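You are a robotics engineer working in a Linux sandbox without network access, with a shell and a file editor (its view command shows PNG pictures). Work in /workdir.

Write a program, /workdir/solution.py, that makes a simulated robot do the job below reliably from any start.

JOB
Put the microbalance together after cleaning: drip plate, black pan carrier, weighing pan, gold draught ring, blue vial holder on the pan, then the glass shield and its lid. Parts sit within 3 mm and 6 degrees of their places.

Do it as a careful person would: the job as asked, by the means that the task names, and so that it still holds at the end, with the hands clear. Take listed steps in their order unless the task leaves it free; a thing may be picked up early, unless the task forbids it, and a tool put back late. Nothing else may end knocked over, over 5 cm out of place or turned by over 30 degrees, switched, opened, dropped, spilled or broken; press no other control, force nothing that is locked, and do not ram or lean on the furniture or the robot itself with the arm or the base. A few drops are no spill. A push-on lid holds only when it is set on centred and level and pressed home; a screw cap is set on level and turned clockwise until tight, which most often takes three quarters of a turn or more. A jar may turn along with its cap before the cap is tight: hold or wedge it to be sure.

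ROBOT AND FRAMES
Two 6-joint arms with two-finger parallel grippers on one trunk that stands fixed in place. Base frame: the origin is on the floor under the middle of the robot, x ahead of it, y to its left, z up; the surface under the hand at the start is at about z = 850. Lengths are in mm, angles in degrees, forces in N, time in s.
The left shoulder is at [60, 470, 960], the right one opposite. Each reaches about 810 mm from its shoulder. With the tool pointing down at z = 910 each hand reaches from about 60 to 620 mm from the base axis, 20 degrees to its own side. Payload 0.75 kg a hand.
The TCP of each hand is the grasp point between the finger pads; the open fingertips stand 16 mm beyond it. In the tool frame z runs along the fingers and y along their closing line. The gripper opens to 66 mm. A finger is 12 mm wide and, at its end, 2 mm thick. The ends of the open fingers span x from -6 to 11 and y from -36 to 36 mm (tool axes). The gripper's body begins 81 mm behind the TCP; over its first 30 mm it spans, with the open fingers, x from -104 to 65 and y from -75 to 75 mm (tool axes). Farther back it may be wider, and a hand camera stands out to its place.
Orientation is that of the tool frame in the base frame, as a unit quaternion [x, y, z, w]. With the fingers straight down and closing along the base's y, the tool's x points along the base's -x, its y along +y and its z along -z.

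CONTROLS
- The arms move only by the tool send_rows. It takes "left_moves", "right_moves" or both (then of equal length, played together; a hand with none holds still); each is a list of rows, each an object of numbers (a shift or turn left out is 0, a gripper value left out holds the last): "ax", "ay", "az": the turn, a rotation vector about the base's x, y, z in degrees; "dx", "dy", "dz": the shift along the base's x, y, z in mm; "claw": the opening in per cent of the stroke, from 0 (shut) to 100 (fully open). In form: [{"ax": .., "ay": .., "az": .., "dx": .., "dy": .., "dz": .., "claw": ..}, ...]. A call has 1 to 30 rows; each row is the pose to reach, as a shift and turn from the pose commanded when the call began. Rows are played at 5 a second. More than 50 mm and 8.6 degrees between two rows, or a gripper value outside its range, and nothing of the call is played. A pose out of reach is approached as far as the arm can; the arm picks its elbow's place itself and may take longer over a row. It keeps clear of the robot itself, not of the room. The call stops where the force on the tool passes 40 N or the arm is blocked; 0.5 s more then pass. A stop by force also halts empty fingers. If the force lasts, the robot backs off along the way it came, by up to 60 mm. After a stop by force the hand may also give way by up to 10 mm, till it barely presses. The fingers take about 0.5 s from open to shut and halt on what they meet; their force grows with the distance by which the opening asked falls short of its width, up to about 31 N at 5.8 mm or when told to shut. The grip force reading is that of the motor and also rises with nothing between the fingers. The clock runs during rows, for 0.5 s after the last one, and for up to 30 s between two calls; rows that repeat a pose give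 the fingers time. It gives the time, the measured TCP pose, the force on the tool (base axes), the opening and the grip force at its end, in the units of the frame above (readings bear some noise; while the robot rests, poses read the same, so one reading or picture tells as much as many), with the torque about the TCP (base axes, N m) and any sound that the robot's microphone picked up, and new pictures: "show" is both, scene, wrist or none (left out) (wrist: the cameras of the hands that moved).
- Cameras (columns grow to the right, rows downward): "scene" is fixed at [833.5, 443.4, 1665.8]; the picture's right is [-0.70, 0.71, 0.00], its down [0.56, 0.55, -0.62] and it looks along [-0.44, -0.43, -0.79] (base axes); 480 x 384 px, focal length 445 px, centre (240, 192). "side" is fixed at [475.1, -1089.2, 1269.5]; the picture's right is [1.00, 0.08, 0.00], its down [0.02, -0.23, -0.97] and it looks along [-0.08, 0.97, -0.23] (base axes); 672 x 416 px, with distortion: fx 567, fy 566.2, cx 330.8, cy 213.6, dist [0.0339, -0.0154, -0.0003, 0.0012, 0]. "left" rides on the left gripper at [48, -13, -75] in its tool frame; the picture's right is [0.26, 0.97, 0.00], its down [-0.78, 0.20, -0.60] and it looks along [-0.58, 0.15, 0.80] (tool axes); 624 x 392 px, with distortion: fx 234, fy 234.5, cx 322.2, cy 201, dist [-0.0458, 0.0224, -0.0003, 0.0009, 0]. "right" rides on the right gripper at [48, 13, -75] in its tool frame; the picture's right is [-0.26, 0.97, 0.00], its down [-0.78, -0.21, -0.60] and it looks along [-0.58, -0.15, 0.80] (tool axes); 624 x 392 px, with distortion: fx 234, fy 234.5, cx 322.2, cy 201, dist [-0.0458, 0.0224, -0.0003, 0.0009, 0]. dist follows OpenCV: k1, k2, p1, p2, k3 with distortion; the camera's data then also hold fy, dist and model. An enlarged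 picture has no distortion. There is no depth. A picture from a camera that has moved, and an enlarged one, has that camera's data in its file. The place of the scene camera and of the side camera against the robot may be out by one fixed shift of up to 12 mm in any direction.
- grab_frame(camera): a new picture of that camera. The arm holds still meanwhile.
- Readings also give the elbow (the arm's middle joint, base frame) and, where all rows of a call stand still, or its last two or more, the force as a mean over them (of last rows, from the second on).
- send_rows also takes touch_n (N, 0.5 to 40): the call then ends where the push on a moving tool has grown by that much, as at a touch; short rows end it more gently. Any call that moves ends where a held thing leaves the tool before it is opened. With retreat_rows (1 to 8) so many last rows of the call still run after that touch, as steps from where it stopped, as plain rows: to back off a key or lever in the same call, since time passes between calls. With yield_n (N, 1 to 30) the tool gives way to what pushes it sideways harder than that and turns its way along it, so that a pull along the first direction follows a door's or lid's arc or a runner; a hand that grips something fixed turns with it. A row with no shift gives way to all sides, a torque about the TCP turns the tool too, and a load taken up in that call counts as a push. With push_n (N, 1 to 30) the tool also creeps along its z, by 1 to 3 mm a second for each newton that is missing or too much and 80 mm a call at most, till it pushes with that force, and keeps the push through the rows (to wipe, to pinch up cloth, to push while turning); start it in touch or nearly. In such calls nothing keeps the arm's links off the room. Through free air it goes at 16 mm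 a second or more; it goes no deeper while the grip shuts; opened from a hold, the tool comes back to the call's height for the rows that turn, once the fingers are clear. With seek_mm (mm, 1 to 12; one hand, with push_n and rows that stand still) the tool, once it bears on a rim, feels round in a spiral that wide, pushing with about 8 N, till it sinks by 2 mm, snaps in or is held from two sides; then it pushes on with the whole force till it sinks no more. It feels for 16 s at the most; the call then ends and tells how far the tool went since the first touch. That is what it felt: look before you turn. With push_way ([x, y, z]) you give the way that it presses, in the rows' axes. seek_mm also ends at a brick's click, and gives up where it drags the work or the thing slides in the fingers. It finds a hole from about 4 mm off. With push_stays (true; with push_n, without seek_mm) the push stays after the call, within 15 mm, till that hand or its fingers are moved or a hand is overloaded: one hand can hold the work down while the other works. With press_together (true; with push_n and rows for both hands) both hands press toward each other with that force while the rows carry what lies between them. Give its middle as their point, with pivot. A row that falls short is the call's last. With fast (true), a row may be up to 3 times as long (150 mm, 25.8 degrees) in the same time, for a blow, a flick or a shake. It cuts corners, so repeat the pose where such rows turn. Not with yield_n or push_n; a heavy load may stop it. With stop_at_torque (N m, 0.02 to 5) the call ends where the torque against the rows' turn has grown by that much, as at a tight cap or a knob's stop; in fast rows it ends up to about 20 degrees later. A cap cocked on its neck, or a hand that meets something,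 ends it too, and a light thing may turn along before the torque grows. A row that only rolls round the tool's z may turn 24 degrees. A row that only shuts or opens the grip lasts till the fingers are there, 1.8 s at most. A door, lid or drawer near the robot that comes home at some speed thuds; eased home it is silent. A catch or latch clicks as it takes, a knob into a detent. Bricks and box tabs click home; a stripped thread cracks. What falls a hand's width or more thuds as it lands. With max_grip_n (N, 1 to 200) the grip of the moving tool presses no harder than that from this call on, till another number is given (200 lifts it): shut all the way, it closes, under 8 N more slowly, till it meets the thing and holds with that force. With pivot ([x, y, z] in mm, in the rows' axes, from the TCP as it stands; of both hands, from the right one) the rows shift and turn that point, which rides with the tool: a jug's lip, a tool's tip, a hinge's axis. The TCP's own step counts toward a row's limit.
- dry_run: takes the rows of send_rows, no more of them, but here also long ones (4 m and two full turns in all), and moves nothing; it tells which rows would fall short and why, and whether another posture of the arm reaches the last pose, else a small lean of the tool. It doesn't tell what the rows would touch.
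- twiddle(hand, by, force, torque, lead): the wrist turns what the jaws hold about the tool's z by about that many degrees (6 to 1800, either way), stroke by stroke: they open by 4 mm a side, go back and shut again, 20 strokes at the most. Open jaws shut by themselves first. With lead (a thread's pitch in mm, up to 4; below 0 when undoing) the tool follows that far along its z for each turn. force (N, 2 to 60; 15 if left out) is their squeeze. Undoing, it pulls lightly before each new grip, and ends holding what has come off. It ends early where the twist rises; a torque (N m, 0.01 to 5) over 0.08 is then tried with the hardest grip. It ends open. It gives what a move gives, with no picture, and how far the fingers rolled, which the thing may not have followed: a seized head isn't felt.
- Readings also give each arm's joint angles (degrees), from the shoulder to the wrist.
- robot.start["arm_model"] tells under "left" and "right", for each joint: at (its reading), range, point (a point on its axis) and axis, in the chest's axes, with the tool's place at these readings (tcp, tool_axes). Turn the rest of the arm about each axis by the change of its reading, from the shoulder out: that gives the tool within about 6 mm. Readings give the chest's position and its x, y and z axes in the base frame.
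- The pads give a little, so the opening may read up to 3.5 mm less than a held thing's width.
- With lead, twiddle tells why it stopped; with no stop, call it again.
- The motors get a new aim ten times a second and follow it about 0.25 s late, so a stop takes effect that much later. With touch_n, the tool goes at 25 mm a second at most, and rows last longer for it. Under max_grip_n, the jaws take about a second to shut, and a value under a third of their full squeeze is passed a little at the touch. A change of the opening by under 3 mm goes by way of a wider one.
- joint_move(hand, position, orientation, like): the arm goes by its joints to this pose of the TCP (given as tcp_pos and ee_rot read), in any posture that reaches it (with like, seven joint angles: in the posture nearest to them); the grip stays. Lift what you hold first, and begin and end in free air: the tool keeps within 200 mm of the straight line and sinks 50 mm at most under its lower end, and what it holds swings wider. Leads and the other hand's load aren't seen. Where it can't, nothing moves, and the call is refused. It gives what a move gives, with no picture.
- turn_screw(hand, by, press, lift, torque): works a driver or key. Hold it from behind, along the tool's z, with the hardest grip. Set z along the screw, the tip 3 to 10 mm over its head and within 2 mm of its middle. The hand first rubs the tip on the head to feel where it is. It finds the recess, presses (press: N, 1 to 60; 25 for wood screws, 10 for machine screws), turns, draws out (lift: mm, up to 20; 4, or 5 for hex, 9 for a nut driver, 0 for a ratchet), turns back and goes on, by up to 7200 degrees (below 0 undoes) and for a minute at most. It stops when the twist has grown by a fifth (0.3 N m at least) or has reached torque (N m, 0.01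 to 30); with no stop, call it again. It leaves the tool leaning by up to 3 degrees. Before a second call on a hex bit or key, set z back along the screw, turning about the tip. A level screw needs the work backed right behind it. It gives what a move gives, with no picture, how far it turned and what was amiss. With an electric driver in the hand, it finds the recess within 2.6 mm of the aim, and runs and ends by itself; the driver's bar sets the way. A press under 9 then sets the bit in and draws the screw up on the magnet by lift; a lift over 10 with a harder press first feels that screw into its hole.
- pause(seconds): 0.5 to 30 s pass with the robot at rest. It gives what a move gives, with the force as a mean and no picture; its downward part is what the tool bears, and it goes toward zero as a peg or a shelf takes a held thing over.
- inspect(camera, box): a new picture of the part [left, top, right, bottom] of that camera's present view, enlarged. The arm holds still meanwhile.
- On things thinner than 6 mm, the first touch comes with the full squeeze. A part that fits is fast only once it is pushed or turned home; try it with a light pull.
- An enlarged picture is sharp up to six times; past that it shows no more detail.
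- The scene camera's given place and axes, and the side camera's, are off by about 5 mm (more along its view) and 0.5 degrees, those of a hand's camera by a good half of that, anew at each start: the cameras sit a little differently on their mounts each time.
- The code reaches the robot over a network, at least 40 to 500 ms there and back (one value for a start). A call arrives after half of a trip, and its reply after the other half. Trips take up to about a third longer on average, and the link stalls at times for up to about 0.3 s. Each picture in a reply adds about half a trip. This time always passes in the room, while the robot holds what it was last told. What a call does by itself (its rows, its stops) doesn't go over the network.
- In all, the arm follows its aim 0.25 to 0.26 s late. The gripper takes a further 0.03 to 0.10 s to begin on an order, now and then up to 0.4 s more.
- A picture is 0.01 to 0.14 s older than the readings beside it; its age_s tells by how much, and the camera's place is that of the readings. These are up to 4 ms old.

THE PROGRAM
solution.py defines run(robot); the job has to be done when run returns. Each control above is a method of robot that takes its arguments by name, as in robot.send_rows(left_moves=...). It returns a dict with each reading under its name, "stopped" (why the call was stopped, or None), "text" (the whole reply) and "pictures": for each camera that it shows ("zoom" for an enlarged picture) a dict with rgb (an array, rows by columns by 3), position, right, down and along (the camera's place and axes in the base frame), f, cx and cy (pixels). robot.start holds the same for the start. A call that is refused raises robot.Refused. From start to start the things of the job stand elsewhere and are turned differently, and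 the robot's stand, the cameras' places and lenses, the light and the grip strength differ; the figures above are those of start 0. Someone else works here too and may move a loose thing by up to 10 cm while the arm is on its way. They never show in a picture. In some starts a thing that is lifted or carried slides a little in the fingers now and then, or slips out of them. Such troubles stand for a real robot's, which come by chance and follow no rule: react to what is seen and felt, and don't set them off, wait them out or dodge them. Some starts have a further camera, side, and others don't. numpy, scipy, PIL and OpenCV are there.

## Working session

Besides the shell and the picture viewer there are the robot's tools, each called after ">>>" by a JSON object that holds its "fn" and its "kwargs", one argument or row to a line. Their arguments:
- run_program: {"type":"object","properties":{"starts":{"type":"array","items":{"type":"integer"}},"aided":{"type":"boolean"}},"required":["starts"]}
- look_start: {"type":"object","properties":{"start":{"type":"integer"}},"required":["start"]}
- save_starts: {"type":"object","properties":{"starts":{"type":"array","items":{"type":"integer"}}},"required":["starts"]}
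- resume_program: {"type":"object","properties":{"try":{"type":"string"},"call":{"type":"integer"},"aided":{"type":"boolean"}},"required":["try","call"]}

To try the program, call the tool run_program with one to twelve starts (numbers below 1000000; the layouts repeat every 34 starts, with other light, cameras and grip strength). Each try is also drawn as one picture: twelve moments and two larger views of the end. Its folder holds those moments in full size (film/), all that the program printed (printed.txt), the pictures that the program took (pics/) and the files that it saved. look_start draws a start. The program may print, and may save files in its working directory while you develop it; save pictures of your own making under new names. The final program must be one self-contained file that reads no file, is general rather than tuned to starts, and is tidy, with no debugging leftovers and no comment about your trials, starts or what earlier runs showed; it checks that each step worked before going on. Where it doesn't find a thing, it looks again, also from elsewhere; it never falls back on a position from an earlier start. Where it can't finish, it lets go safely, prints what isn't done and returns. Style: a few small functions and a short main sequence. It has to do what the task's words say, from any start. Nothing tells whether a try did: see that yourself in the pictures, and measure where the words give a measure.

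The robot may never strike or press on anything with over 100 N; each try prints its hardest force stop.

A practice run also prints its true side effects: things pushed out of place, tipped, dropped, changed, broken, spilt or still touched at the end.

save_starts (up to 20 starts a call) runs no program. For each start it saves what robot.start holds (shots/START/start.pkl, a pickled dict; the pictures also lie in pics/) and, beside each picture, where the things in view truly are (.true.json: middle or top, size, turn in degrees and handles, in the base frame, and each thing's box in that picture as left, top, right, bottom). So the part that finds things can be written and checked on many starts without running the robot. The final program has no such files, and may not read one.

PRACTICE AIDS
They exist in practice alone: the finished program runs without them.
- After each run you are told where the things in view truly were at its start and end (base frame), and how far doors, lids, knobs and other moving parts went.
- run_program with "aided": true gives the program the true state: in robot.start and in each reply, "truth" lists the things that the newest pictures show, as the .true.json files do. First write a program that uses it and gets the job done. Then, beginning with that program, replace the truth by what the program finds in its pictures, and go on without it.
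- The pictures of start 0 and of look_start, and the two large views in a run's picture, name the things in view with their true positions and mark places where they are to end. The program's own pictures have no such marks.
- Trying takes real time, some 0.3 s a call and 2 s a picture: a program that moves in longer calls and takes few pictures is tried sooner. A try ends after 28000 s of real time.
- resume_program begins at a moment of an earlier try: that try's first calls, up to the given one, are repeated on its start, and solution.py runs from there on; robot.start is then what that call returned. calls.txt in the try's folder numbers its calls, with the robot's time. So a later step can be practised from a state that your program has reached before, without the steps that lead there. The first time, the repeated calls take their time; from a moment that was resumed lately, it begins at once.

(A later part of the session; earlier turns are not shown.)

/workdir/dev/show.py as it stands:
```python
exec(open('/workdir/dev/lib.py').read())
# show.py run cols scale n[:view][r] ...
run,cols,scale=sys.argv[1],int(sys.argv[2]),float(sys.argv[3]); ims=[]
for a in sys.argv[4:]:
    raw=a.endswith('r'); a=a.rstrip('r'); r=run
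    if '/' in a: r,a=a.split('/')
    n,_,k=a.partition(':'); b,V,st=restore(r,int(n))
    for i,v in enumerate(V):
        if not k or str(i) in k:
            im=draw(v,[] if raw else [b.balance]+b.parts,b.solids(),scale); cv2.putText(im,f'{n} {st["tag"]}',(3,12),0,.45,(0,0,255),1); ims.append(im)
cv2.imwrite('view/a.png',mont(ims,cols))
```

>>> {"fn": "run_program", "kwargs": {
  "starts": [101,104,107,110,113,116,119,122,125,128,131,134],
  "aided": true
}}

```text
start 101: the program ran to its end; ended at 556 s after 357 calls; force stops 0; side effects: none; picture: runs/018_start101/film.png
truly, at the start (base frame, mm): drip plate middle [490.0, -189.0, 857.0], turned -78.0 degrees; pan carrier middle [310.0, -73.0, 862.0], turned 4.0 degrees; weighing pan middle [286.0, -4.0, 857.0], turned 167.0 degrees; draught ring middle [401.0, -83.0, 873.0], turned -78.0 degrees; vial holder middle [367.0, -173.0, 870.0], turned 27.0 degrees; glass shield middle [351.0, 286.0, 900.0], turned -18.0 degrees; shield lid middle [508.0, 197.0, 866.0], turned -99.0 degrees; microbalance middle [455.0, 40.0, 893.0], turned -90.0 degrees; cell light button middle [558.0, -160.0, 1140.0], slid to -0.0 (shut 0.0, open 2.0)
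truly, at the end (base frame, mm): drip plate middle [483.0, 40.0, 909.0], turned -33.0 degrees; pan carrier middle [483.0, 40.0, 930.0], turned 20.0 degrees; weighing pan middle [482.0, 40.0, 944.0], turned -179.0 degrees; draught ring middle [482.0, 39.0, 928.0], turned -105.0 degrees; vial holder middle [481.0, 40.0, 965.0], turned 41.0 degrees; glass shield middle [483.0, 40.0, 952.0], turned -16.0 degrees; shield lid middle [483.0, 39.0, 1011.0], turned -98.0 degrees; cell light button middle [558.0, -160.0, 1140.0], slid to -0.0 (shut 0.0, open 2.0); vortex mixer key middle [659.0, -535.0, 876.0], slid to -0.0 (shut 0.0, open 2.0)
truly, parts that move: cell light button slides from 0 (shut) to 2 (open) mm: -0 at the start, -0 to -0 on the way, -0 at the end; top drawer slides from 0 (shut) to 475 (open) mm: 0 at the start, 0 to 0 on the way, 0 at the end; tare key slides from 0 (shut) to 2 (open) mm: -0 at the start, -0 to -0 on the way, -0 at the end; vortex mixer key slides from 0 (shut) to 2 (open) mm: -0 at the start, -0 to -0 on the way, -0 at the end; scale power key slides from 0 (shut) to 2 (open) mm: -0 at the start, -0 to -0 on the way, -0 at the end; second drawer slides from 0 (shut) to 475 (open) mm: 0 at the start, 0 to 0 on the way, 0 at the end
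The balance is put together.
calls 357 pics 172 real 1398 cpu 157

start 104: the program ran to its end; ended at 497 s after 341 calls; force stops 0; side effects: none; picture: runs/018_start104/film.png
truly, at the start (base frame, mm): drip plate middle [502.0, -27.0, 857.0], turned -6.0 degrees; pan carrier middle [270.0, 324.0, 862.0], turned 154.0 degrees; weighing pan middle [261.0, 129.0, 857.0], turned 70.0 degrees; draught ring middle [394.0, -36.0, 873.0], turned -140.0 degrees; vial holder middle [347.0, 53.0, 870.0], turned 102.0 degrees; glass shield middle [281.0, 440.0, 900.0], turned 74.0 degrees; shield lid middle [459.0, 400.0, 866.0], turned 103.0 degrees; microbalance middle [455.0, 190.0, 893.0], turned -90.0 degrees; cell light button middle [558.0, -10.0, 1140.0], slid to -0.0 (shut 0.0, open 2.0); tube cap middle [715.0, -63.0, 967.0], turned -140.0 degrees; scale power key middle [787.0, 411.0, 832.0], slid to -0.0 (shut 0.0, open 2.0); top drawer middle [419.0, -275.0, 736.0], slid to 0.0 (shut 0.0, open 475.0)
truly, at the end (base frame, mm): drip plate middle [483.0, 190.0, 909.0], turned 54.0 degrees; pan carrier middle [483.0, 190.0, 930.0], turned 109.0 degrees; weighing pan middle [484.0, 190.0, 944.0], turned 112.0 degrees; draught ring middle [483.0, 190.0, 928.0], turned -110.0 degrees; vial holder middle [484.0, 189.0, 965.0], turned 128.0 degrees; glass shield middle [483.0, 190.0, 952.0], turned 45.0 degrees; shield lid middle [483.0, 190.0, 1011.0], turned 92.0 degrees; microbalance middle [455.0, 190.0, 893.0], turned -90.0 degrees
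truly, parts that move: cell light button slides from 0 (shut) to 2 (open) mm: -0 at the start, -0 to -0 on the way, -0 at the end; scale power key slides from 0 (shut) to 2 (open) mm: -0 at the start, -0 to -0 on the way, -0 at the end; top drawer slides from 0 (shut) to 475 (open) mm: 0 at the start, 0 to 0 on the way, 0 at the end; tare key slides from 0 (shut) to 2 (open) mm: -0 at the start, -0 to -0 on the way, -0 at the end; second drawer slides from 0 (shut) to 475 (open) mm: 0 at the start, 0 to 0 on the way, 0 at the end
The balance is put together.
calls 341 pics 165 real 1154 cpu 107

start 107: the program ran to its end; ended at 641 s after 355 calls; force stops 0; side effects: none; picture: runs/018_start107/film.png
truly, at the start (base frame, mm): drip plate middle [496.0, -26.0, 857.0], turned -73.0 degrees; pan carrier middle [292.0, 163.0, 862.0], turned 46.0 degrees; weighing pan middle [266.0, 82.0, 857.0], turned 107.0 degrees; draught ring middle [375.0, 4.0, 873.0], turned 94.0 degrees; vial holder middle [300.0, -30.0, 870.0], turned 79.0 degrees; glass shield middle [280.0, 296.0, 900.0], turned -165.0 degrees; shield lid middle [484.0, 402.0, 866.0], turned -39.0 degrees; microbalance middle [455.0, 140.0, 893.0], turned -90.0 degrees; cell light button middle [558.0, -60.0, 1140.0], slid to -0.0 (shut 0.0, open 2.0)
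truly, at the end (base frame, mm): drip plate middle [483.0, 140.0, 909.0], turned -43.0 degrees; pan carrier middle [483.0, 140.0, 930.0], turned -24.0 degrees; weighing pan middle [483.0, 140.0, 944.0], turned 123.0 degrees; draught ring middle [483.0, 140.0, 928.0], turned 109.0 degrees; vial holder middle [483.0, 140.0, 965.0], turned 95.0 degrees; glass shield middle [482.0, 140.0, 952.0], turned -165.0 degrees; shield lid middle [483.0, 141.0, 1011.0], turned -68.0 degrees; vortex mixer key middle [659.0, -435.0, 876.0], slid to -0.0 (shut 0.0, open 2.0); microbalance middle [455.0, 140.0, 893.0], turned -90.0 degrees
truly, parts that move: cell light button slides from 0 (shut) to 2 (open) mm: -0 at the start, -0 to -0 on the way, -0 at the end; top drawer slides from 0 (shut) to 475 (open) mm: 0 at the start, 0 to 0 on the way, 0 at the end; vortex cup slides from 0 (shut) to 3 (open) mm: -0 at the start, -0 to -0 on the way, -0 at the end; tare key slides from 0 (shut) to 2 (open) mm: -0 at the start, -0 to -0 on the way, -0 at the end; scale power key slides from 0 (shut) to 2 (open) mm: -0 at the start, -0 to -0 on the way, -0 at the end; vortex mixer key slides from 0 (shut) to 2 (open) mm: -0 at the start, -0 to -0 on the way, -0 at the end; second drawer slides from 0 (shut) to 475 (open) mm: 0 at the start, 0 to 0 on the way, 0 at the end
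the pan carrier is not where it was
The balance is put together.
calls 355 pics 174 real 1381 cpu 122

start 110: the program ran to its end; ended at 604 s after 340 calls; force stops 0; side effects: none; picture: runs/018_start110/film.png
truly, at the start (base frame, mm): drip plate middle [492.0, -63.0, 857.0], turned -176.0 degrees; pan carrier middle [324.0, 213.0, 862.0], turned 22.0 degrees; weighing pan middle [275.0, 44.0, 857.0], turned -42.0 degrees; draught ring middle [397.0, 61.0, 873.0], turned -69.0 degrees; vial holder middle [547.0, 74.0, 870.0], turned 140.0 degrees; glass shield middle [330.0, 407.0, 900.0], turned -18.0 degrees; shield lid middle [475.0, 349.0, 866.0], turned 156.0 degrees; cell light button middle [558.0, -10.0, 1140.0], slid to -0.0 (shut 0.0, open 2.0); microbalance middle [455.0, 190.0, 893.0], turned -90.0 degrees; tube cap middle [715.0, -63.0, 967.0], turned -140.0 degrees; top drawer middle [419.0, -275.0, 736.0], slid to 0.0 (shut 0.0, open 475.0)
truly, at the end (base frame, mm): drip plate middle [483.0, 189.0, 909.0], turned -131.0 degrees; pan carrier middle [483.0, 190.0, 930.0], turned 39.0 degrees; weighing pan middle [483.0, 189.0, 944.0], turned -11.0 degrees; draught ring middle [482.0, 189.0, 928.0], turned -39.0 degrees; vial holder middle [483.0, 189.0, 965.0], turned 94.0 degrees; glass shield middle [482.0, 190.0, 952.0], turned -47.0 degrees; shield lid middle [483.0, 190.0, 1011.0], turned 143.0 degrees; microbalance middle [455.0, 190.0, 893.0], turned -90.0 degrees; vortex mixer key middle [659.0, -385.0, 876.0], slid to -0.0 (shut 0.0, open 2.0)
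truly, parts that move: cell light button slides from 0 (shut) to 2 (open) mm: -0 at the start, -0 to -0 on the way, -0 at the end; top drawer slides from 0 (shut) to 475 (open) mm: 0 at the start, 0 to 0 on the way, 0 at the end; tare key slides from 0 (shut) to 2 (open) mm: -0 at the start, -0 to -0 on the way, -0 at the end; scale power key slides from 0 (shut) to 2 (open) mm: -0 at the start, -0 to -0 on the way, -0 at the end; vortex mixer key slides from 0 (shut) to 2 (open) mm: -0 at the start, -0 to -0 on the way, -0 at the end; second drawer slides from 0 (shut) to 475 (open) mm: 0 at the start, 0 to 0 on the way, 0 at the end
The balance is put together.
calls 340 pics 165 real 1325 cpu 110

start 113: the program ran to its end; ended at 758 s after 419 calls; force stops 0; side effects: none; picture: runs/018_start113/film.png
truly, at the start (base frame, mm): drip plate middle [508.0, -99.0, 857.0], turned -177.0 degrees; pan carrier middle [307.0, 21.0, 862.0], turned -44.0 degrees; weighing pan middle [309.0, -151.0, 857.0], turned 177.0 degrees; draught ring middle [419.0, -208.0, 873.0], turned 164.0 degrees; vial holder middle [408.0, -77.0, 870.0], turned 113.0 degrees; glass shield middle [325.0, 212.0, 900.0], turned 144.0 degrees; shield lid middle [524.0, 208.0, 866.0], turned 39.0 degrees; cell light button middle [608.0, -160.0, 1140.0], slid to -0.0 (shut 0.0, open 2.0); microbalance middle [505.0, 40.0, 893.0], turned -90.0 degrees
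truly, at the end (base frame, mm): drip plate middle [533.0, 40.0, 909.0], turned 138.0 degrees; pan carrier middle [533.0, 40.0, 930.0], turned -45.0 degrees; weighing pan middle [533.0, 40.0, 944.0], turned -152.0 degrees; draught ring middle [532.0, 40.0, 928.0], turned -151.0 degrees; vial holder middle [534.0, 39.0, 965.0], turned 127.0 degrees; glass shield middle [533.0, 40.0, 952.0], turned 123.0 degrees; shield lid middle [534.0, 40.0, 1011.0], turned -11.0 degrees; top drawer middle [469.0, -425.0, 736.0], slid to 0.0 (shut 0.0, open 475.0); cell light button middle [608.0, -160.0, 1140.0], slid to -0.0 (shut 0.0, open 2.0)
truly, parts that move: cell light button slides from 0 (shut) to 2 (open) mm: -0 at the start, -0 to -0 on the way, -0 at the end; top drawer slides from 0 (shut) to 475 (open) mm: 0 at the start, 0 to 0 on the way, 0 at the end; tare key slides from 0 (shut) to 2 (open) mm: -0 at the start, -0 to -0 on the way, -0 at the end; scale power key slides from 0 (shut) to 2 (open) mm: -0 at the start, -0 to -0 on the way, -0 at the end; second drawer slides from 0 (shut) to 475 (open) mm: 0 at the start, 0 to 0 on the way, 0 at the end
stopped in row 5 (left hand): the held thing left the tool; the commanded pose is now the measured one
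stopped in row 8 (left hand): the held thing left the tool; the commanded pose is now the measured one
The balance is put together.
calls 419 pics 192 real 1567 cpu 136

start 116: the program ran to its end; ended at 604 s after 388 calls; force stops 0; side effects: none; picture: runs/018_start116/film.png
truly, at the start (base frame, mm): drip plate middle [523.0, -87.0, 857.0], turned -103.0 degrees; pan carrier middle [221.0, 199.0, 862.0], turned 49.0 degrees; weighing pan middle [304.0, 112.0, 857.0], turned -100.0 degrees; draught ring middle [444.0, 28.0, 873.0], turned -90.0 degrees; vial holder middle [281.0, -11.0, 870.0], turned -78.0 degrees; glass shield middle [313.0, 389.0, 900.0], turned 169.0 degrees; shield lid middle [488.0, 351.0, 866.0], turned -154.0 degrees; microbalance middle [455.0, 190.0, 893.0], turned -90.0 degrees; cell light button middle [558.0, -10.0, 1140.0], slid to -0.0 (shut 0.0, open 2.0); vortex mixer key middle [659.0, -385.0, 876.0], slid to -0.0 (shut 0.0, open 2.0); vortex cup middle [730.0, -385.0, 955.0], slid to -0.0 (shut 0.0, open 3.0)
truly, at the end (base frame, mm): drip plate middle [482.0, 190.0, 909.0], turned -84.0 degrees; pan carrier middle [483.0, 190.0, 930.0], turned 80.0 degrees; weighing pan middle [482.0, 190.0, 944.0], turned -69.0 degrees; draught ring middle [483.0, 190.0, 928.0], turned -76.0 degrees; vial holder middle [482.0, 190.0, 965.0], turned -50.0 degrees; glass shield middle [483.0, 190.0, 952.0], turned 145.0 degrees; shield lid middle [484.0, 190.0, 1011.0], turned -167.0 degrees; microbalance middle [455.0, 190.0, 893.0], turned -90.0 degrees
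truly, parts that move: cell light button slides from 0 (shut) to 2 (open) mm: -0 at the start, -0 to -0 on the way, -0 at the end; vortex mixer key slides from 0 (shut) to 2 (open) mm: -0 at the start, -0 to -0 on the way, -0 at the end; vortex cup slides from 0 (shut) to 3 (open) mm: -0 at the start, -0 to -0 on the way, -0 at the end; top drawer slides from 0 (shut) to 475 (open) mm: 0 at the start, 0 to 0 on the way, 0 at the end; second drawer slides from 0 (shut) to 475 (open) mm: 0 at the start, 0 to 0 on the way, 0 at the end; tare key slides from 0 (shut) to 2 (open) mm: -0 at the start, -0 to -0 on the way, -0 at the end; scale power key slides from 0 (shut) to 2 (open) mm: -0 at the start, -0 to -0 on the way, -0 at the end
The balance is put together.
calls 388 pics 185 real 1499 cpu 206

start 119: the program ran to its end; ended at 795 s after 442 calls; force stops 0; side effects: none; picture: runs/018_start119/film.png
truly, at the start (base frame, mm): drip plate middle [556.0, -103.0, 857.0], turned -6.0 degrees; pan carrier middle [353.0, -102.0, 862.0], turned -78.0 degrees; weighing pan middle [445.0, -128.0, 857.0], turned 109.0 degrees; draught ring middle [431.0, -36.0, 873.0], turned 14.0 degrees; vial holder middle [345.0, 62.0, 870.0], turned -37.0 degrees; glass shield middle [403.0, 306.0, 900.0], turned 169.0 degrees; shield lid middle [531.0, 282.0, 866.0], turned -97.0 degrees; microbalance middle [555.0, 90.0, 893.0], turned -90.0 degrees; cell light button middle [658.0, -110.0, 1140.0], slid to -0.0 (shut 0.0, open 2.0)
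truly, at the end (base frame, mm): drip plate middle [583.0, 90.0, 909.0], turned -52.0 degrees; pan carrier middle [583.0, 90.0, 930.0], turned -46.0 degrees; weighing pan middle [583.0, 90.0, 944.0], turned 163.0 degrees; draught ring middle [583.0, 89.0, 928.0], turned 47.0 degrees; vial holder middle [583.0, 90.0, 965.0], turned 24.0 degrees; glass shield middle [582.0, 89.0, 952.0], turned 178.0 degrees; shield lid middle [583.0, 90.0, 1011.0], turned -135.0 degrees; top drawer middle [519.0, -375.0, 736.0], slid to 0.0 (shut 0.0, open 475.0)
truly, parts that move: cell light button slides from 0 (shut) to 2 (open) mm: -0 at the start, -0 to -0 on the way, -0 at the end; top drawer slides from 0 (shut) to 475 (open) mm: 0 at the start, 0 to 0 on the way, 0 at the end; second drawer slides from 0 (shut) to 475 (open) mm: 0 at the start, 0 to 0 on the way, 0 at the end; tare key slides from 0 (shut) to 2 (open) mm: -0 at the start, -0 to -0 on the way, -0 at the end
The balance is put together.
calls 442 pics 210 real 1618 cpu 138

start 122: the program ran to its end; ended at 614 s after 352 calls; force stops 0; side effects: none; picture: runs/018_start122/film.png
truly, at the start (base frame, mm): drip plate middle [551.0, -28.0, 857.0], turned -77.0 degrees; pan carrier middle [307.0, 39.0, 862.0], turned 121.0 degrees; weighing pan middle [416.0, -3.0, 857.0], turned -161.0 degrees; draught ring middle [358.0, 134.0, 873.0], turned 98.0 degrees; vial holder middle [359.0, -85.0, 870.0], turned -89.0 degrees; glass shield middle [418.0, 287.0, 900.0], turned 172.0 degrees; shield lid middle [559.0, 329.0, 866.0], turned -116.0 degrees; microbalance middle [505.0, 140.0, 893.0], turned -90.0 degrees; cell light button middle [608.0, -60.0, 1140.0], slid to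 -0.0 (shut 0.0, open 2.0)
truly, at the end (base frame, mm): drip plate middle [533.0, 140.0, 909.0], turned -44.0 degrees; pan carrier middle [533.0, 140.0, 930.0], turned 150.0 degrees; weighing pan middle [533.0, 140.0, 944.0], turned -133.0 degrees; draught ring middle [534.0, 140.0, 928.0], turned 112.0 degrees; vial holder middle [533.0, 140.0, 965.0], turned -52.0 degrees; glass shield middle [534.0, 140.0, 952.0], turned 155.0 degrees; shield lid middle [534.0, 140.0, 1011.0], turned -133.0 degrees; top drawer middle [469.0, -325.0, 736.0], slid to 0.0 (shut 0.0, open 475.0)
truly, parts that move: cell light button slides from 0 (shut) to 2 (open) mm: -0 at the start, -0 to -0 on the way, -0 at the end; top drawer slides from 0 (shut) to 475 (open) mm: 0 at the start, 0 to 0 on the way, 0 at the end; scale power key slides from 0 (shut) to 2 (open) mm: -0 at the start, -0 to -0 on the way, -0 at the end; tare key slides from 0 (shut) to 2 (open) mm: -0 at the start, -0 to -0 on the way, -0 at the end; second drawer slides from 0 (shut) to 475 (open) mm: 0 at the start, 0 to 0 on the way, 0 at the end
The balance is put together.
calls 352 pics 165 real 1394 cpu 135

start 125: the program ran to its end; ended at 829 s after 456 calls; force stops 0; side effects: none; picture: runs/018_start125/film.png
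truly, at the start (base frame, mm): drip plate middle [605.0, 5.0, 857.0], turned -101.0 degrees; pan carrier middle [348.0, 345.0, 862.0], turned -151.0 degrees; weighing pan middle [336.0, 156.0, 857.0], turned 72.0 degrees; draught ring middle [525.0, -148.0, 873.0], turned -81.0 degrees; vial holder middle [415.0, 153.0, 870.0], turned -107.0 degrees; glass shield middle [462.0, 303.0, 900.0], turned 80.0 degrees; shield lid middle [601.0, 353.0, 866.0], turned 61.0 degrees; microbalance middle [555.0, 140.0, 893.0], turned -90.0 degrees
truly, at the end (base frame, mm): drip plate middle [583.0, 140.0, 909.0], turned -42.0 degrees; pan carrier middle [583.0, 140.0, 930.0], turned 166.0 degrees; weighing pan middle [583.0, 140.0, 944.0], turned 57.0 degrees; draught ring middle [582.0, 140.0, 928.0], turned -50.0 degrees; vial holder middle [584.0, 140.0, 965.0], turned -122.0 degrees; glass shield middle [582.0, 140.0, 952.0], turned 70.0 degrees; shield lid middle [583.0, 139.0, 1011.0], turned 49.0 degrees; top drawer middle [519.0, -325.0, 736.0], slid to 0.0 (shut 0.0, open 475.0)
truly, parts that move: tare key slides from 0 (shut) to 2 (open) mm: -0 at the start, -0 to -0 on the way, -0 at the end; top drawer slides from 0 (shut) to 475 (open) mm: 0 at the start, 0 to 0 on the way, 0 at the end; second drawer slides from 0 (shut) to 475 (open) mm: 0 at the start, 0 to 0 on the way, 0 at the end; scale power key slides from 0 (shut) to 2 (open) mm: -0 at the start, -0 to -0 on the way, -0 at the end; cell light button slides from 0 (shut) to 2 (open) mm: -0 at the start, -0 to -0 on the way, -0 at the end
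the drip plate cannot be made out in the hand
The balance is put together.
calls 456 pics 217 real 1865 cpu 293

start 128: the program ran to its end; ended at 592 s after 342 calls; force stops 0; side effects: none; picture: runs/018_start128/film.png
truly, at the start (base frame, mm): drip plate middle [315.0, -164.0, 857.0], turned 89.0 degrees; pan carrier middle [352.0, 115.0, 862.0], turned 87.0 degrees; weighing pan middle [313.0, 24.0, 857.0], turned 51.0 degrees; draught ring middle [421.0, -122.0, 873.0], turned 57.0 degrees; vial holder middle [526.0, -97.0, 870.0], turned 145.0 degrees; glass shield middle [346.0, 262.0, 900.0], turned -75.0 degrees; shield lid middle [513.0, 241.0, 866.0], turned -169.0 degrees; microbalance middle [505.0, 40.0, 893.0], turned -90.0 degrees; cell light button middle [608.0, -160.0, 1140.0], slid to -0.0 (shut 0.0, open 2.0)
truly, at the end (base frame, mm): drip plate middle [533.0, 40.0, 909.0], turned 122.0 degrees; pan carrier middle [533.0, 40.0, 930.0], turned 73.0 degrees; weighing pan middle [534.0, 39.0, 944.0], turned 50.0 degrees; draught ring middle [532.0, 40.0, 928.0], turned 86.0 degrees; vial holder middle [533.0, 40.0, 965.0], turned 116.0 degrees; glass shield middle [533.0, 41.0, 952.0], turned -102.0 degrees; shield lid middle [533.0, 40.0, 1011.0], turned 146.0 degrees; top drawer middle [469.0, -425.0, 736.0], slid to 0.0 (shut 0.0, open 475.0); cell light button middle [608.0, -160.0, 1140.0], slid to -0.0 (shut 0.0, open 2.0)
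truly, parts that move: cell light button slides from 0 (shut) to 2 (open) mm: -0 at the start, -0 to -0 on the way, -0 at the end; top drawer slides from 0 (shut) to 475 (open) mm: 0 at the start, 0 to 0 on the way, 0 at the end; second drawer slides from 0 (shut) to 475 (open) mm: 0 at the start, 0 to 0 on the way, 0 at the end; tare key slides from 0 (shut) to 2 (open) mm: -0 at the start, -0 to -0 on the way, -0 at the end; scale power key slides from 0 (shut) to 2 (open) mm: -0 at the start, -0 to -0 on the way, -0 at the end
The balance is put together.
calls 342 pics 166 real 1370 cpu 162

start 131: the program ran to its end; ended at 949 s after 427 calls; force stops 0; side effects: none; picture: runs/018_start131/film.png
truly, at the start (base frame, mm): drip plate middle [557.0, -113.0, 857.0], turned 88.0 degrees; pan carrier middle [378.0, -51.0, 862.0], turned -122.0 degrees; weighing pan middle [352.0, 148.0, 857.0], turned -168.0 degrees; draught ring middle [440.0, -183.0, 873.0], turned -117.0 degrees; vial holder middle [308.0, -93.0, 870.0], turned 147.0 degrees; glass shield middle [378.0, 263.0, 900.0], turned -106.0 degrees; shield lid middle [523.0, 256.0, 866.0], turned 81.0 degrees; microbalance middle [505.0, 90.0, 893.0], turned -90.0 degrees; cell light button middle [608.0, -110.0, 1140.0], slid to -0.0 (shut 0.0, open 2.0)
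truly, at the end (base frame, mm): drip plate middle [534.0, 90.0, 909.0], turned 130.0 degrees; pan carrier middle [533.0, 90.0, 930.0], turned -106.0 degrees; weighing pan middle [534.0, 90.0, 944.0], turned 148.0 degrees; draught ring middle [534.0, 91.0, 928.0], turned -71.0 degrees; vial holder middle [534.0, 90.0, 965.0], turned 162.0 degrees; glass shield middle [534.0, 90.0, 952.0], turned -105.0 degrees; shield lid middle [533.0, 90.0, 1011.0], turned 51.0 degrees; top drawer middle [469.0, -375.0, 736.0], slid to 0.0 (shut 0.0, open 475.0)
truly, parts that move: cell light button slides from 0 (shut) to 2 (open) mm: -0 at the start, -0 to -0 on the way, -0 at the end; top drawer slides from 0 (shut) to 475 (open) mm: 0 at the start, 0 to 0 on the way, 0 at the end; tare key slides from 0 (shut) to 2 (open) mm: -0 at the start, -0 to -0 on the way, -0 at the end; scale power key slides from 0 (shut) to 2 (open) mm: -0 at the start, -0 to -0 on the way, -0 at the end; second drawer slides from 0 (shut) to 475 (open) mm: 0 at the start, 0 to 0 on the way, 0 at the end
the drip plate is not where it was
The balance is put together.
calls 427 pics 214 real 2010 cpu 359

start 134: the program ran to its end; ended at 643 s after 387 calls; force stops 0; side effects: none; picture: runs/018_start134/film.png
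truly, at the start (base frame, mm): drip plate middle [524.0, -40.0, 857.0], turned 92.0 degrees; pan carrier middle [607.0, -147.0, 862.0], turned -43.0 degrees; weighing pan middle [324.0, 78.0, 857.0], turned 33.0 degrees; draught ring middle [374.0, -28.0, 873.0], turned 87.0 degrees; vial holder middle [335.0, 169.0, 870.0], turned 97.0 degrees; glass shield middle [361.0, 275.0, 900.0], turned 179.0 degrees; shield lid middle [492.0, 248.0, 866.0], turned 92.0 degrees; cell light button middle [608.0, -110.0, 1140.0], slid to -0.0 (shut 0.0, open 2.0); microbalance middle [505.0, 90.0, 893.0], turned -90.0 degrees
truly, at the end (base frame, mm): drip plate middle [533.0, 90.0, 909.0], turned 75.0 degrees; pan carrier middle [533.0, 90.0, 930.0], turned 15.0 degrees; weighing pan middle [533.0, 90.0, 944.0], turned 48.0 degrees; draught ring middle [533.0, 90.0, 928.0], turned 102.0 degrees; vial holder middle [532.0, 91.0, 965.0], turned 68.0 degrees; glass shield middle [533.0, 90.0, 952.0], turned -179.0 degrees; shield lid middle [533.0, 90.0, 1011.0], turned 51.0 degrees; top drawer middle [469.0, -375.0, 736.0], slid to 0.0 (shut 0.0, open 475.0)
truly, parts that move: cell light button slides from 0 (shut) to 2 (open) mm: -0 at the start, -0 to -0 on the way, -0 at the end; top drawer slides from 0 (shut) to 475 (open) mm: 0 at the start, 0 to 0 on the way, 0 at the end; tare key slides from 0 (shut) to 2 (open) mm: -0 at the start, -0 to -0 on the way, -0 at the end; scale power key slides from 0 (shut) to 2 (open) mm: -0 at the start, -0 to -0 on the way, -0 at the end; second drawer slides from 0 (shut) to 475 (open) mm: 0 at the start, 0 to 0 on the way, 0 at the end
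The balance is put together.
calls 387 pics 185 real 1424 cpu 146
```

```bash
cd /workdir; cp -r src src_v5; python dev/digest.py 018 | grep -E "==|<<|x[0-9]|ERR|room|s1[2-9]" | cut -c1-520
```

```text
== 018_start101
[209] holder L40 c5 P32.60 s1 P33.61 s5 G18.7 L34.51(1.5,-1.0,124 l1 t41) s5 L35.51(-2.0,0.2,108 l1 t41) s5 L36.56(-0.3,-1.1,97 l2 t40) <<243 BLOCKED [-0.3 -1.1 2.1]>> s1 L37.51(-0.2,-0.0,108 l1 t40) s3 L38.56(-1.5,0.3,95 l2 t41) R39.63 => True [-1.4 0.3 0.5] 0.2
== 018_start104
[14] plate L30 c2 sight_hand2.45 P3.41x21 s1 P4.55 s4 G2.0 L5.64(8.6,2.9,108 l1 t31) s8 L6.61(-0.0,0.4,71 l1 t31) s6 L7.65(-0.5,0.3,52 l1 t31) R8.70 => True [-0.5 0.2 -0. ] 0.0
== 018_start107
[14] plate L30 c10 sight_hand2.51 P3.50x21 s1 P4.60 s5 G2.2 L5.63(-2.9,1.0,109 l1 t32) s5 L6.66(-1.0,0.1,71 l0 t32) s6 L7.66(0.4,-0.4,53 l1 t32) R8.73 => True [ 0.4 -0.4 -0. ] 0.0
[63] carrier L10 c1 <<65 MOVED pan carrier [292.0, 163.0, 862.0] [255.0, 221.0, 862.0] 0>> P10.08x21 <<66 TROUBLE the pan carrier is not where it was>> <<75 found pan carrier True [253.8 220.9 850. ] 0 0 TRUE [[255.0, 221.0, 862.0], 0]>>
== 018_start110
[14] plate L35 c3 sight_hand2.44x3 P3.56 s1 P4.64 s5 G2.2 L5.59(0.2,-4.4,115 l1 t37) s5 L6.62(-0.5,-1.2,69 l1 t37) s5 L7.67(-0.1,-0.8,53 l2 t37) R8.65 => True [-0. -0.5 0. ] 0.0
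== 018_start113
[156] ring R45 c8 P25.60 s1 P26.71 s7 G61.7 L27.66(1.8,-1.0,134 l3 t45) s12 L28.70(-2.4,-0.2,62 l0 t45) s5 L29.71(-0.8,0.9,54 l0 t47) R30.73 => True [-0.7 0.4 0.1] 0.0
[258] shield L35 c3 P39.73 s1 P40.76 s5 <<269 MOVED glass shield [325.0, 212.0, 900.0] [322.0, 213.0, 901.0] 1>> G3.2 L41.73(6.5,-0.9,123 l6 t30) s9 L42.78(-1.6,0.2,66 l2 t30) s6 L43.79(-1.0,0.7,53 l1 t30) R44.81 => True [-0.5 0.4 0.1] 0.0
[310] lid L40 c5 P46.70 s1 P47.74 s5 G22.9 <<323 STOPPED stopped in row 5 (left hand): the held thing left the tool; the commanded pose is now the measured one>> <<323 TROUBLE stopped in row 5 (left hand): the held thing left the tool; the commanded pose is now the measured one>> <<334 found shield lid True [522.6 216.1 850. ] 0 0 TRUE [[528.0, 214.0, 866.0], 0]>>
[334] lid L35 c3 P49.72 s1 P50.75 s5 G22.7 <<347 STOPPED stopped in row 8 (left hand): the held thing left the tool; the commanded pose is now the measured one>> <<347 TROUBLE stopped in row 8 (left hand): the held thing left the tool; the commanded pose is now the measured one>> <<358 found shield lid True [519.2 216.8 850. ] 0 0 TRUE [[524.0, 214.0, 866.0], 0]>>
[358] lid L35 c6 P52.71 s1 P53.77 s4 G22.9 L54.62(-2.0,-0.7,183 l1 t36) s3 L55.65(0.2,0.8,156 l1 t36) s10 L56.69(0.4,0.2,147 l1 t36) <<393 BLOCKED [0.4 0.2 2.1]>> s1 L57.65(1.3,0.4,162 l0 t36) s5 L58.68(0.7,-0.2,146 l1 t36) R59.79 => True [ 0.5 -0.1 0.1] 0.0
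== 018_start116
 <<14 found glass shield True [313.8 392.5 851.8] 1 -7 TRUE [[313.0, 389.0, 900.0], 0]>> <<14 found drip plate True [522.6 -86.3 848.8] 1 -10 TRUE [[523.0, -87.0, 857.0], 0]>>
[14] plate R20 RELAY c15 sight_hand2.63 P3.64 s1 P4.69 s7 G1.0 L5.66(-115.5,-265.9,26 l1 t20) s3 L6.66(-113.1,-269.4,9 l2 t20) s4 L7.68(-113.2,-267.9,1 l2 t21 ERR1.4)
== 018_start119
[105] carrier L30 c1 P17.62 s1 P18.70 s4 G36.3 L19.68(1.5,4.8,110 l2 t32) s5 L20.68(-0.8,0.1,92 l0 t32) s8 L21.49x10(0.4,-0.3,84 l0 t33 ERR1.9) <<141 BLOCKED [ 0.4 -0.3 15.9]>> s1 L22.63(0.4,-0.3,88 l0 t33) s5 L23.66(-0.3,-0.0,68 l0 t33) R24.70 => True [-0.2 0. 0. ] 0.1
[167] pan R20 RELAY c16 P26.66 s1 P27.70 s5 G49.1 L28.58(-239.7,-186.4,28 l1 t22) s4 L29.59(-240.6,-185.7,8 l0 t21) s2 <<192 MOVED weighing pan [343.0, -95.0, 861.0] [343.0, -94.0, 858.0] 2>> s1 L30.58(-240.4,-186.2,0 l0 t22)
[349] shield L40 c5 P53.74 s1 P54.78 s6 <<361 MOVED glass shield [403.0, 306.0, 900.0] [400.0, 308.0, 900.0] 0>> G3.5 L55.74(1.0,-0.5,137 l1 t41) s9 L56.76(-0.5,-0.2,65 l0 t41) s2 L57.78(-0.9,-0.7,52 l0 t41) R58.82 => True [-0.9 -0.6 0.1] 0.0
== 018_start122
[15] plate L40 c5 sight_hand2.60 P3.64 s1 P4.73 s4 G1.1 L5.60(-0.9,0.9,104 l4 t42) s5 L6.62x2(2.1,2.8,72 l1 t42) s6 L7.64(0.2,0.0,52 l0 t42) R8.69 => True [ 0.2 -0.1 -0. ] 0.0
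[157] ring L20 c0 <<159 MOVED glass shield [418.0, 287.0, 900.0] [428.0, 355.0, 900.0] 0>> P24.66 s1 P25.75 s6 G61.6 L26.67(-1.7,-2.4,131 l1 t20) s8 L27.72(0.9,1.1,67 l0 t21) s6 L28.71(0.6,-0.3,55 l0 t22) R29.74 => True [ 0.6 -0.2 -0. ] 0.1
[253] shield L20 c0 P38.76 s1 P39.77 s4 G2.5 L40.64(-7.9,7.9,146 l1 t21 ERR1.4) s6 L41.76(1.1,-0.5,68 l2 t21) s10 L42.75(0.2,0.7,52 l0 t21) R43.74 => True [0.3 0.6 0.1] 0.1
== 018_start125
[14] plate R50 RELAY c26 sight_hand2.60 P3.66 s1 P4.72 s3 <<25 MOVED drip plate [605.0, 5.0, 857.0] [603.0, 2.0, 858.0] 2>> G2.2 L5.32x18(-223.1,-148.0,29 l1 t51 ERR6.1) <<30 TROUBLE the drip plate cannot be made out in the hand>> s7 <<40 MOVED drip plate [605.0, 4.0, 861.0] [607.0, 4.0, 857.0] 0>> <<41 MOVED drip plate [607.0, 4.0, 857.0] [603.0, 3.0, 857.0] 0>> <<50 found drip plate True [604.8 12.8 850. ] 0 0 TRUE [[603.0, 3.0, 857.0], 0]>>
[50] plate R45 RELAY c22 P7.67 s1 P8.72 s4 G1.4 L9.39x18(-217.6,-198.5,29 l2 t44 ERR1.8) s3 L10.43x10(-221.8,-198.3,9 l2 t44 ERR2.0) s2 L11.44x10(-222.4,-197.3,1 l0 t44 ERR2.4) <<88 found drip plate True [364.3 -46.6 850. ] 0 0 TRUE [[363.0, -58.0, 857.0], 0]>>
[225] ring R20 RELAY c16 P35.60 s1 P36.75 s6 G62.1 L37.58(-129.6,-149.5,32 l2 t21) s3 L38.59(-133.2,-149.4,8 l0 t21 ERR1.4) s3 L39.59(-133.3,-148.1,0 l1 t22 ERR1.4)
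[266] ring L30 c1 P41.66 s1 P42.74 s7 G62.1 L43.58x5(2.4,-1.4,106 l2 t32) s7 L44.73(-1.0,-0.9,69 l1 t32) s4 L45.71(-0.6,-0.3,55 l0 t34) R46.72 => True [-0.7 -0.3 -0.1] 0.1
== 018_start128
[202] holder R45 c8 sight_hand31.60 P32.55x2 s1 P33.61 s6 G18.2 L34.45x18(-10.2,3.0,124 l4 t45) s5 L35.48x10(0.2,-1.0,112 l1 t45) s4 L36.51(-0.0,-0.1,95 l0 t45) R37.56 => True [-0.1 -0.2 0.5] 0.4
[251] shield L35 c3 P39.73 s1 P40.75 s5 <<262 MOVED glass shield [346.0, 262.0, 900.0] [345.0, 266.0, 902.0] 3>> G2.8 L41.69(5.3,5.1,138 l4 t36) s6 L42.70(1.2,1.9,68 l2 t36) s5 L43.72(0.7,0.4,53 l0 t36) R44.75 => True [0.5 0.7 0. ] 0.1
== 018_start131
[55] plate L20 c0 sight_hand9.65 <<59 MOVED drip plate [360.0, 22.0, 857.0] [309.0, -20.0, 857.0] 0>> P10.07x21 <<60 TROUBLE the drip plate is not where it was>> <<69 found drip plate True [311.6 -20.3 850. ] 0 0 TRUE [[309.0, -20.0, 857.0], 0]>>
[158] pan L30 c3 P26.70 s1 P27.74 s4 G48.4 L28.56(12.0,-1.3,134 l4 t30) s5 L29.61(0.1,-0.2,99 l0 t30) s3 L30.59(0.5,-0.1,87 l1 t30) R31.64 => True [ 0.4 -0.1 0.5] 0.2 <<201 found shield lid False [525.8 255.9 850. ] 0 0 TRUE [[523.0, 256.0, 866.0], 0]>>
[201] ring R20 RELAY c16 P33.66 s1 P34.81 s5 G61.2 L35.75(-183.1,-91.6,32 l0 t20) s4 L36.76(-183.5,-89.3,8 l1 t20) s2 L37.74(-183.2,-88.8,1 l1 t21) <<240 found shield lid False [525.8 255.9 850. ] 0 0 TRUE [[523.0, 256.0, 866.0], 0]>>
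[240] ring L30 c1 P39.72 s1 P40.79 s5 G62.1 L41.71(-1.3,4.4,136 l1 t31) s6 L42.75(1.3,1.2,65 l0 t31) s4 L43.72(0.9,0.7,55 l0 t31) R44.76 => True [0.8 0.6 0.1] 0.0 <<287 found shield lid False [525.8 255.9 850. ] 0 0 TRUE [[523.0, 256.0, 866.0], 0]>>
[287] holder L30 c1 P46.71 s1 P47.72 s4 G17.7 L48.57(2.1,5.5,130 l2 t31) s3 L49.58(-0.4,0.9,109 l0 t31) s4 L50.60(1.0,0.1,95 l1 t31) R51.66 => True [ 1.2 -0.1 0.5] 0.2 <<331 found shield lid False [525.8 255.9 850. ] 0 0 TRUE [[523.0, 256.0, 866.0], 0]>>
[331] shield L30 c1 P53.78 s1 P54.81 s5 G2.9 L55.72(-2.0,2.5,127 l1 t31) s7 L56.76(1.2,0.5,68 l1 t31) s6 L57.76(0.9,-0.5,52 l0 t31) R58.78 => True [ 0.8 -0.6 0.2] 0.0 <<381 found shield lid False [525.8 255.9 850. ] 0 0 TRUE [[523.0, 256.0, 866.0], 0]>> sight_hand60.00x3
[385] lid L30 c1 P61.77x3 s1 P62.81 s4 G22.9 L63.60(-1.7,2.6,189 l2 t30) s3 L64.64(0.1,0.3,157 l1 t30) s3 L65.66(-0.1,0.0,146 l0 t30) R66.74 => True [-0.1 0.1 0.1] 0.1
== 018_start134
[14] plate R50 c10 sight_hand2.56 P3.62 s1 P4.66 s4 <<26 MOVED drip plate [524.0, -40.0, 857.0] [524.0, -44.0, 858.0] 1>> G1.7 L5.56(-9.9,-1.7,108 l1 t49) s6 L6.54(0.1,-1.7,68 l1 t49) s9 L7.61(0.4,-0.2,52 l1 t50) R8.68 => True [ 0.6 -0.3 -0.1] 0.0
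[67] carrier R55 RELAY c30 P10.60 s1 P11.64 s4 G37.0 L12.44x18(-255.3,-176.2,25 l1 t54) s3 L13.51(-245.3,-171.8,10 l0 t54) s3 L14.48x10(-245.9,-171.6,-0 l0 t54)
[154] pan L20 c0 P24.47x21 s1 P25.51 s4 G49.0 L26.53(-4.6,-2.1,124 l1 t21) s5 L27.53(-1.2,-0.6,97 l0 t21) s6 L28.51(-0.1,0.1,87 l3 t24) R29.56 => True [-0.3 0.3 0.4] 0.2
```

```bash
cd /workdir; awk '/look31 /{f=1} /look32 /{f=0} f' runs/018_start131/trace.txt | grep "guess" | cut -c1-100 | head -8; grep -E "look(1|25|32|60|61) " runs/018_start131/trace.txt | cut -c1-520; python dev/show.py 018_start131 4 0.8 32:2 32:2r 32:6r 60 018_start125/5 018_start125/5:0r
```

```text
[201]     guess [536.  90. 995.] 0 0 0.07 True -0.06
[201]     guess [525. 256. 850.] 0 0 0 True 0.33
[201]     guess [539. 226. 850.] 0 0 0 True 0.01
[201]     guess [551. 202. 850.] 0 0 0 True 0.01
[201]     guess [ 573. -170.  850.] 0 0 0 True 0.08
[201]     guess [ 355. -170.  850.] 0 0 0 True 0.03
[201]     guess [539. 200. 850.] 0 0 0 True -0.07
[201]     guess [559. 216. 850.] 0 0 0 True 0.01
[14] look1 update balance:0.61,0.59,0.59,0.00,0.47,0.56,0.54,0.59 shield:0.00,0.61,0.65,0.76,0.54,0.66,0.71,0.74 lid:0.00,0.40,0.45,0.48,0.59,0.67,0.59,0.60 ring:0.66,0.63,0.65,0.00,0.59,0.70,0.00,0.00 holder:0.64,0.64,0.64,0.00,0.52,0.61,0.63,0.00 plate:0.63,0.65,0.00,0.00,0.57,0.58,0.00,0.00 carrier:0.74,0.71,0.74,0.00,0.63,0.65,0.67,0.00 pan:0.00,0.70,0.69,0.67,0.53,0.59,0.60,0.57
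[158] look25 update balance:0.63,0.71,0.71,0.00,0.53,0.58,0.60,0.59 shield:0.00,0.62,0.65,0.76,0.55,0.67,0.71,0.73 ring:0.68,0.64,0.64,0.00,0.60,0.72,0.00,0.00 holder:0.65,0.61,0.63,0.00,0.52,0.62,0.63,0.00 carrier:0.65,0.60,0.61,0.00,0.57,0.58,0.56,0.60 pan:0.00,0.69,0.71,0.68,0.54,0.59,0.60,0.56 plate:0.67,0.62,0.62,0.00,0.53,0.62,0.66,0.68 lid:0.00,0.38,0.45,0.49,0.50,0.65,0.54,0.55
[201] look32 update balance:0.64,0.73,0.72,0.00,0.54,0.58,0.60,0.58 shield:0.00,0.62,0.65,0.77,0.55,0.66,0.71,0.73 ring:0.67,0.64,0.65,0.00,0.60,0.71,0.00,0.00 holder:0.64,0.61,0.63,0.00,0.51,0.61,0.63,0.00 carrier:0.00,0.00,0.00,0.00,0.56,0.62,0.60,0.54 pan:0.50,0.54,0.54,0.00,0.50,0.56,0.57,0.61 plate:0.64,0.60,0.61,0.00,0.53,0.63,0.64,0.64
[384] look60 sight_hand balance:0.07 shield:0.00 ring:0.00 holder:0.00 carrier:0.00 pan:0.00 plate:0.00 bias [-6.6 -3.2 -2.7] [ 1.  -3.  -4.7]
[388] look61 sight_part lid:0.77 bias [-7.9 -1.1 -0.6] [ 2.1 -2.4 -4.4]
```

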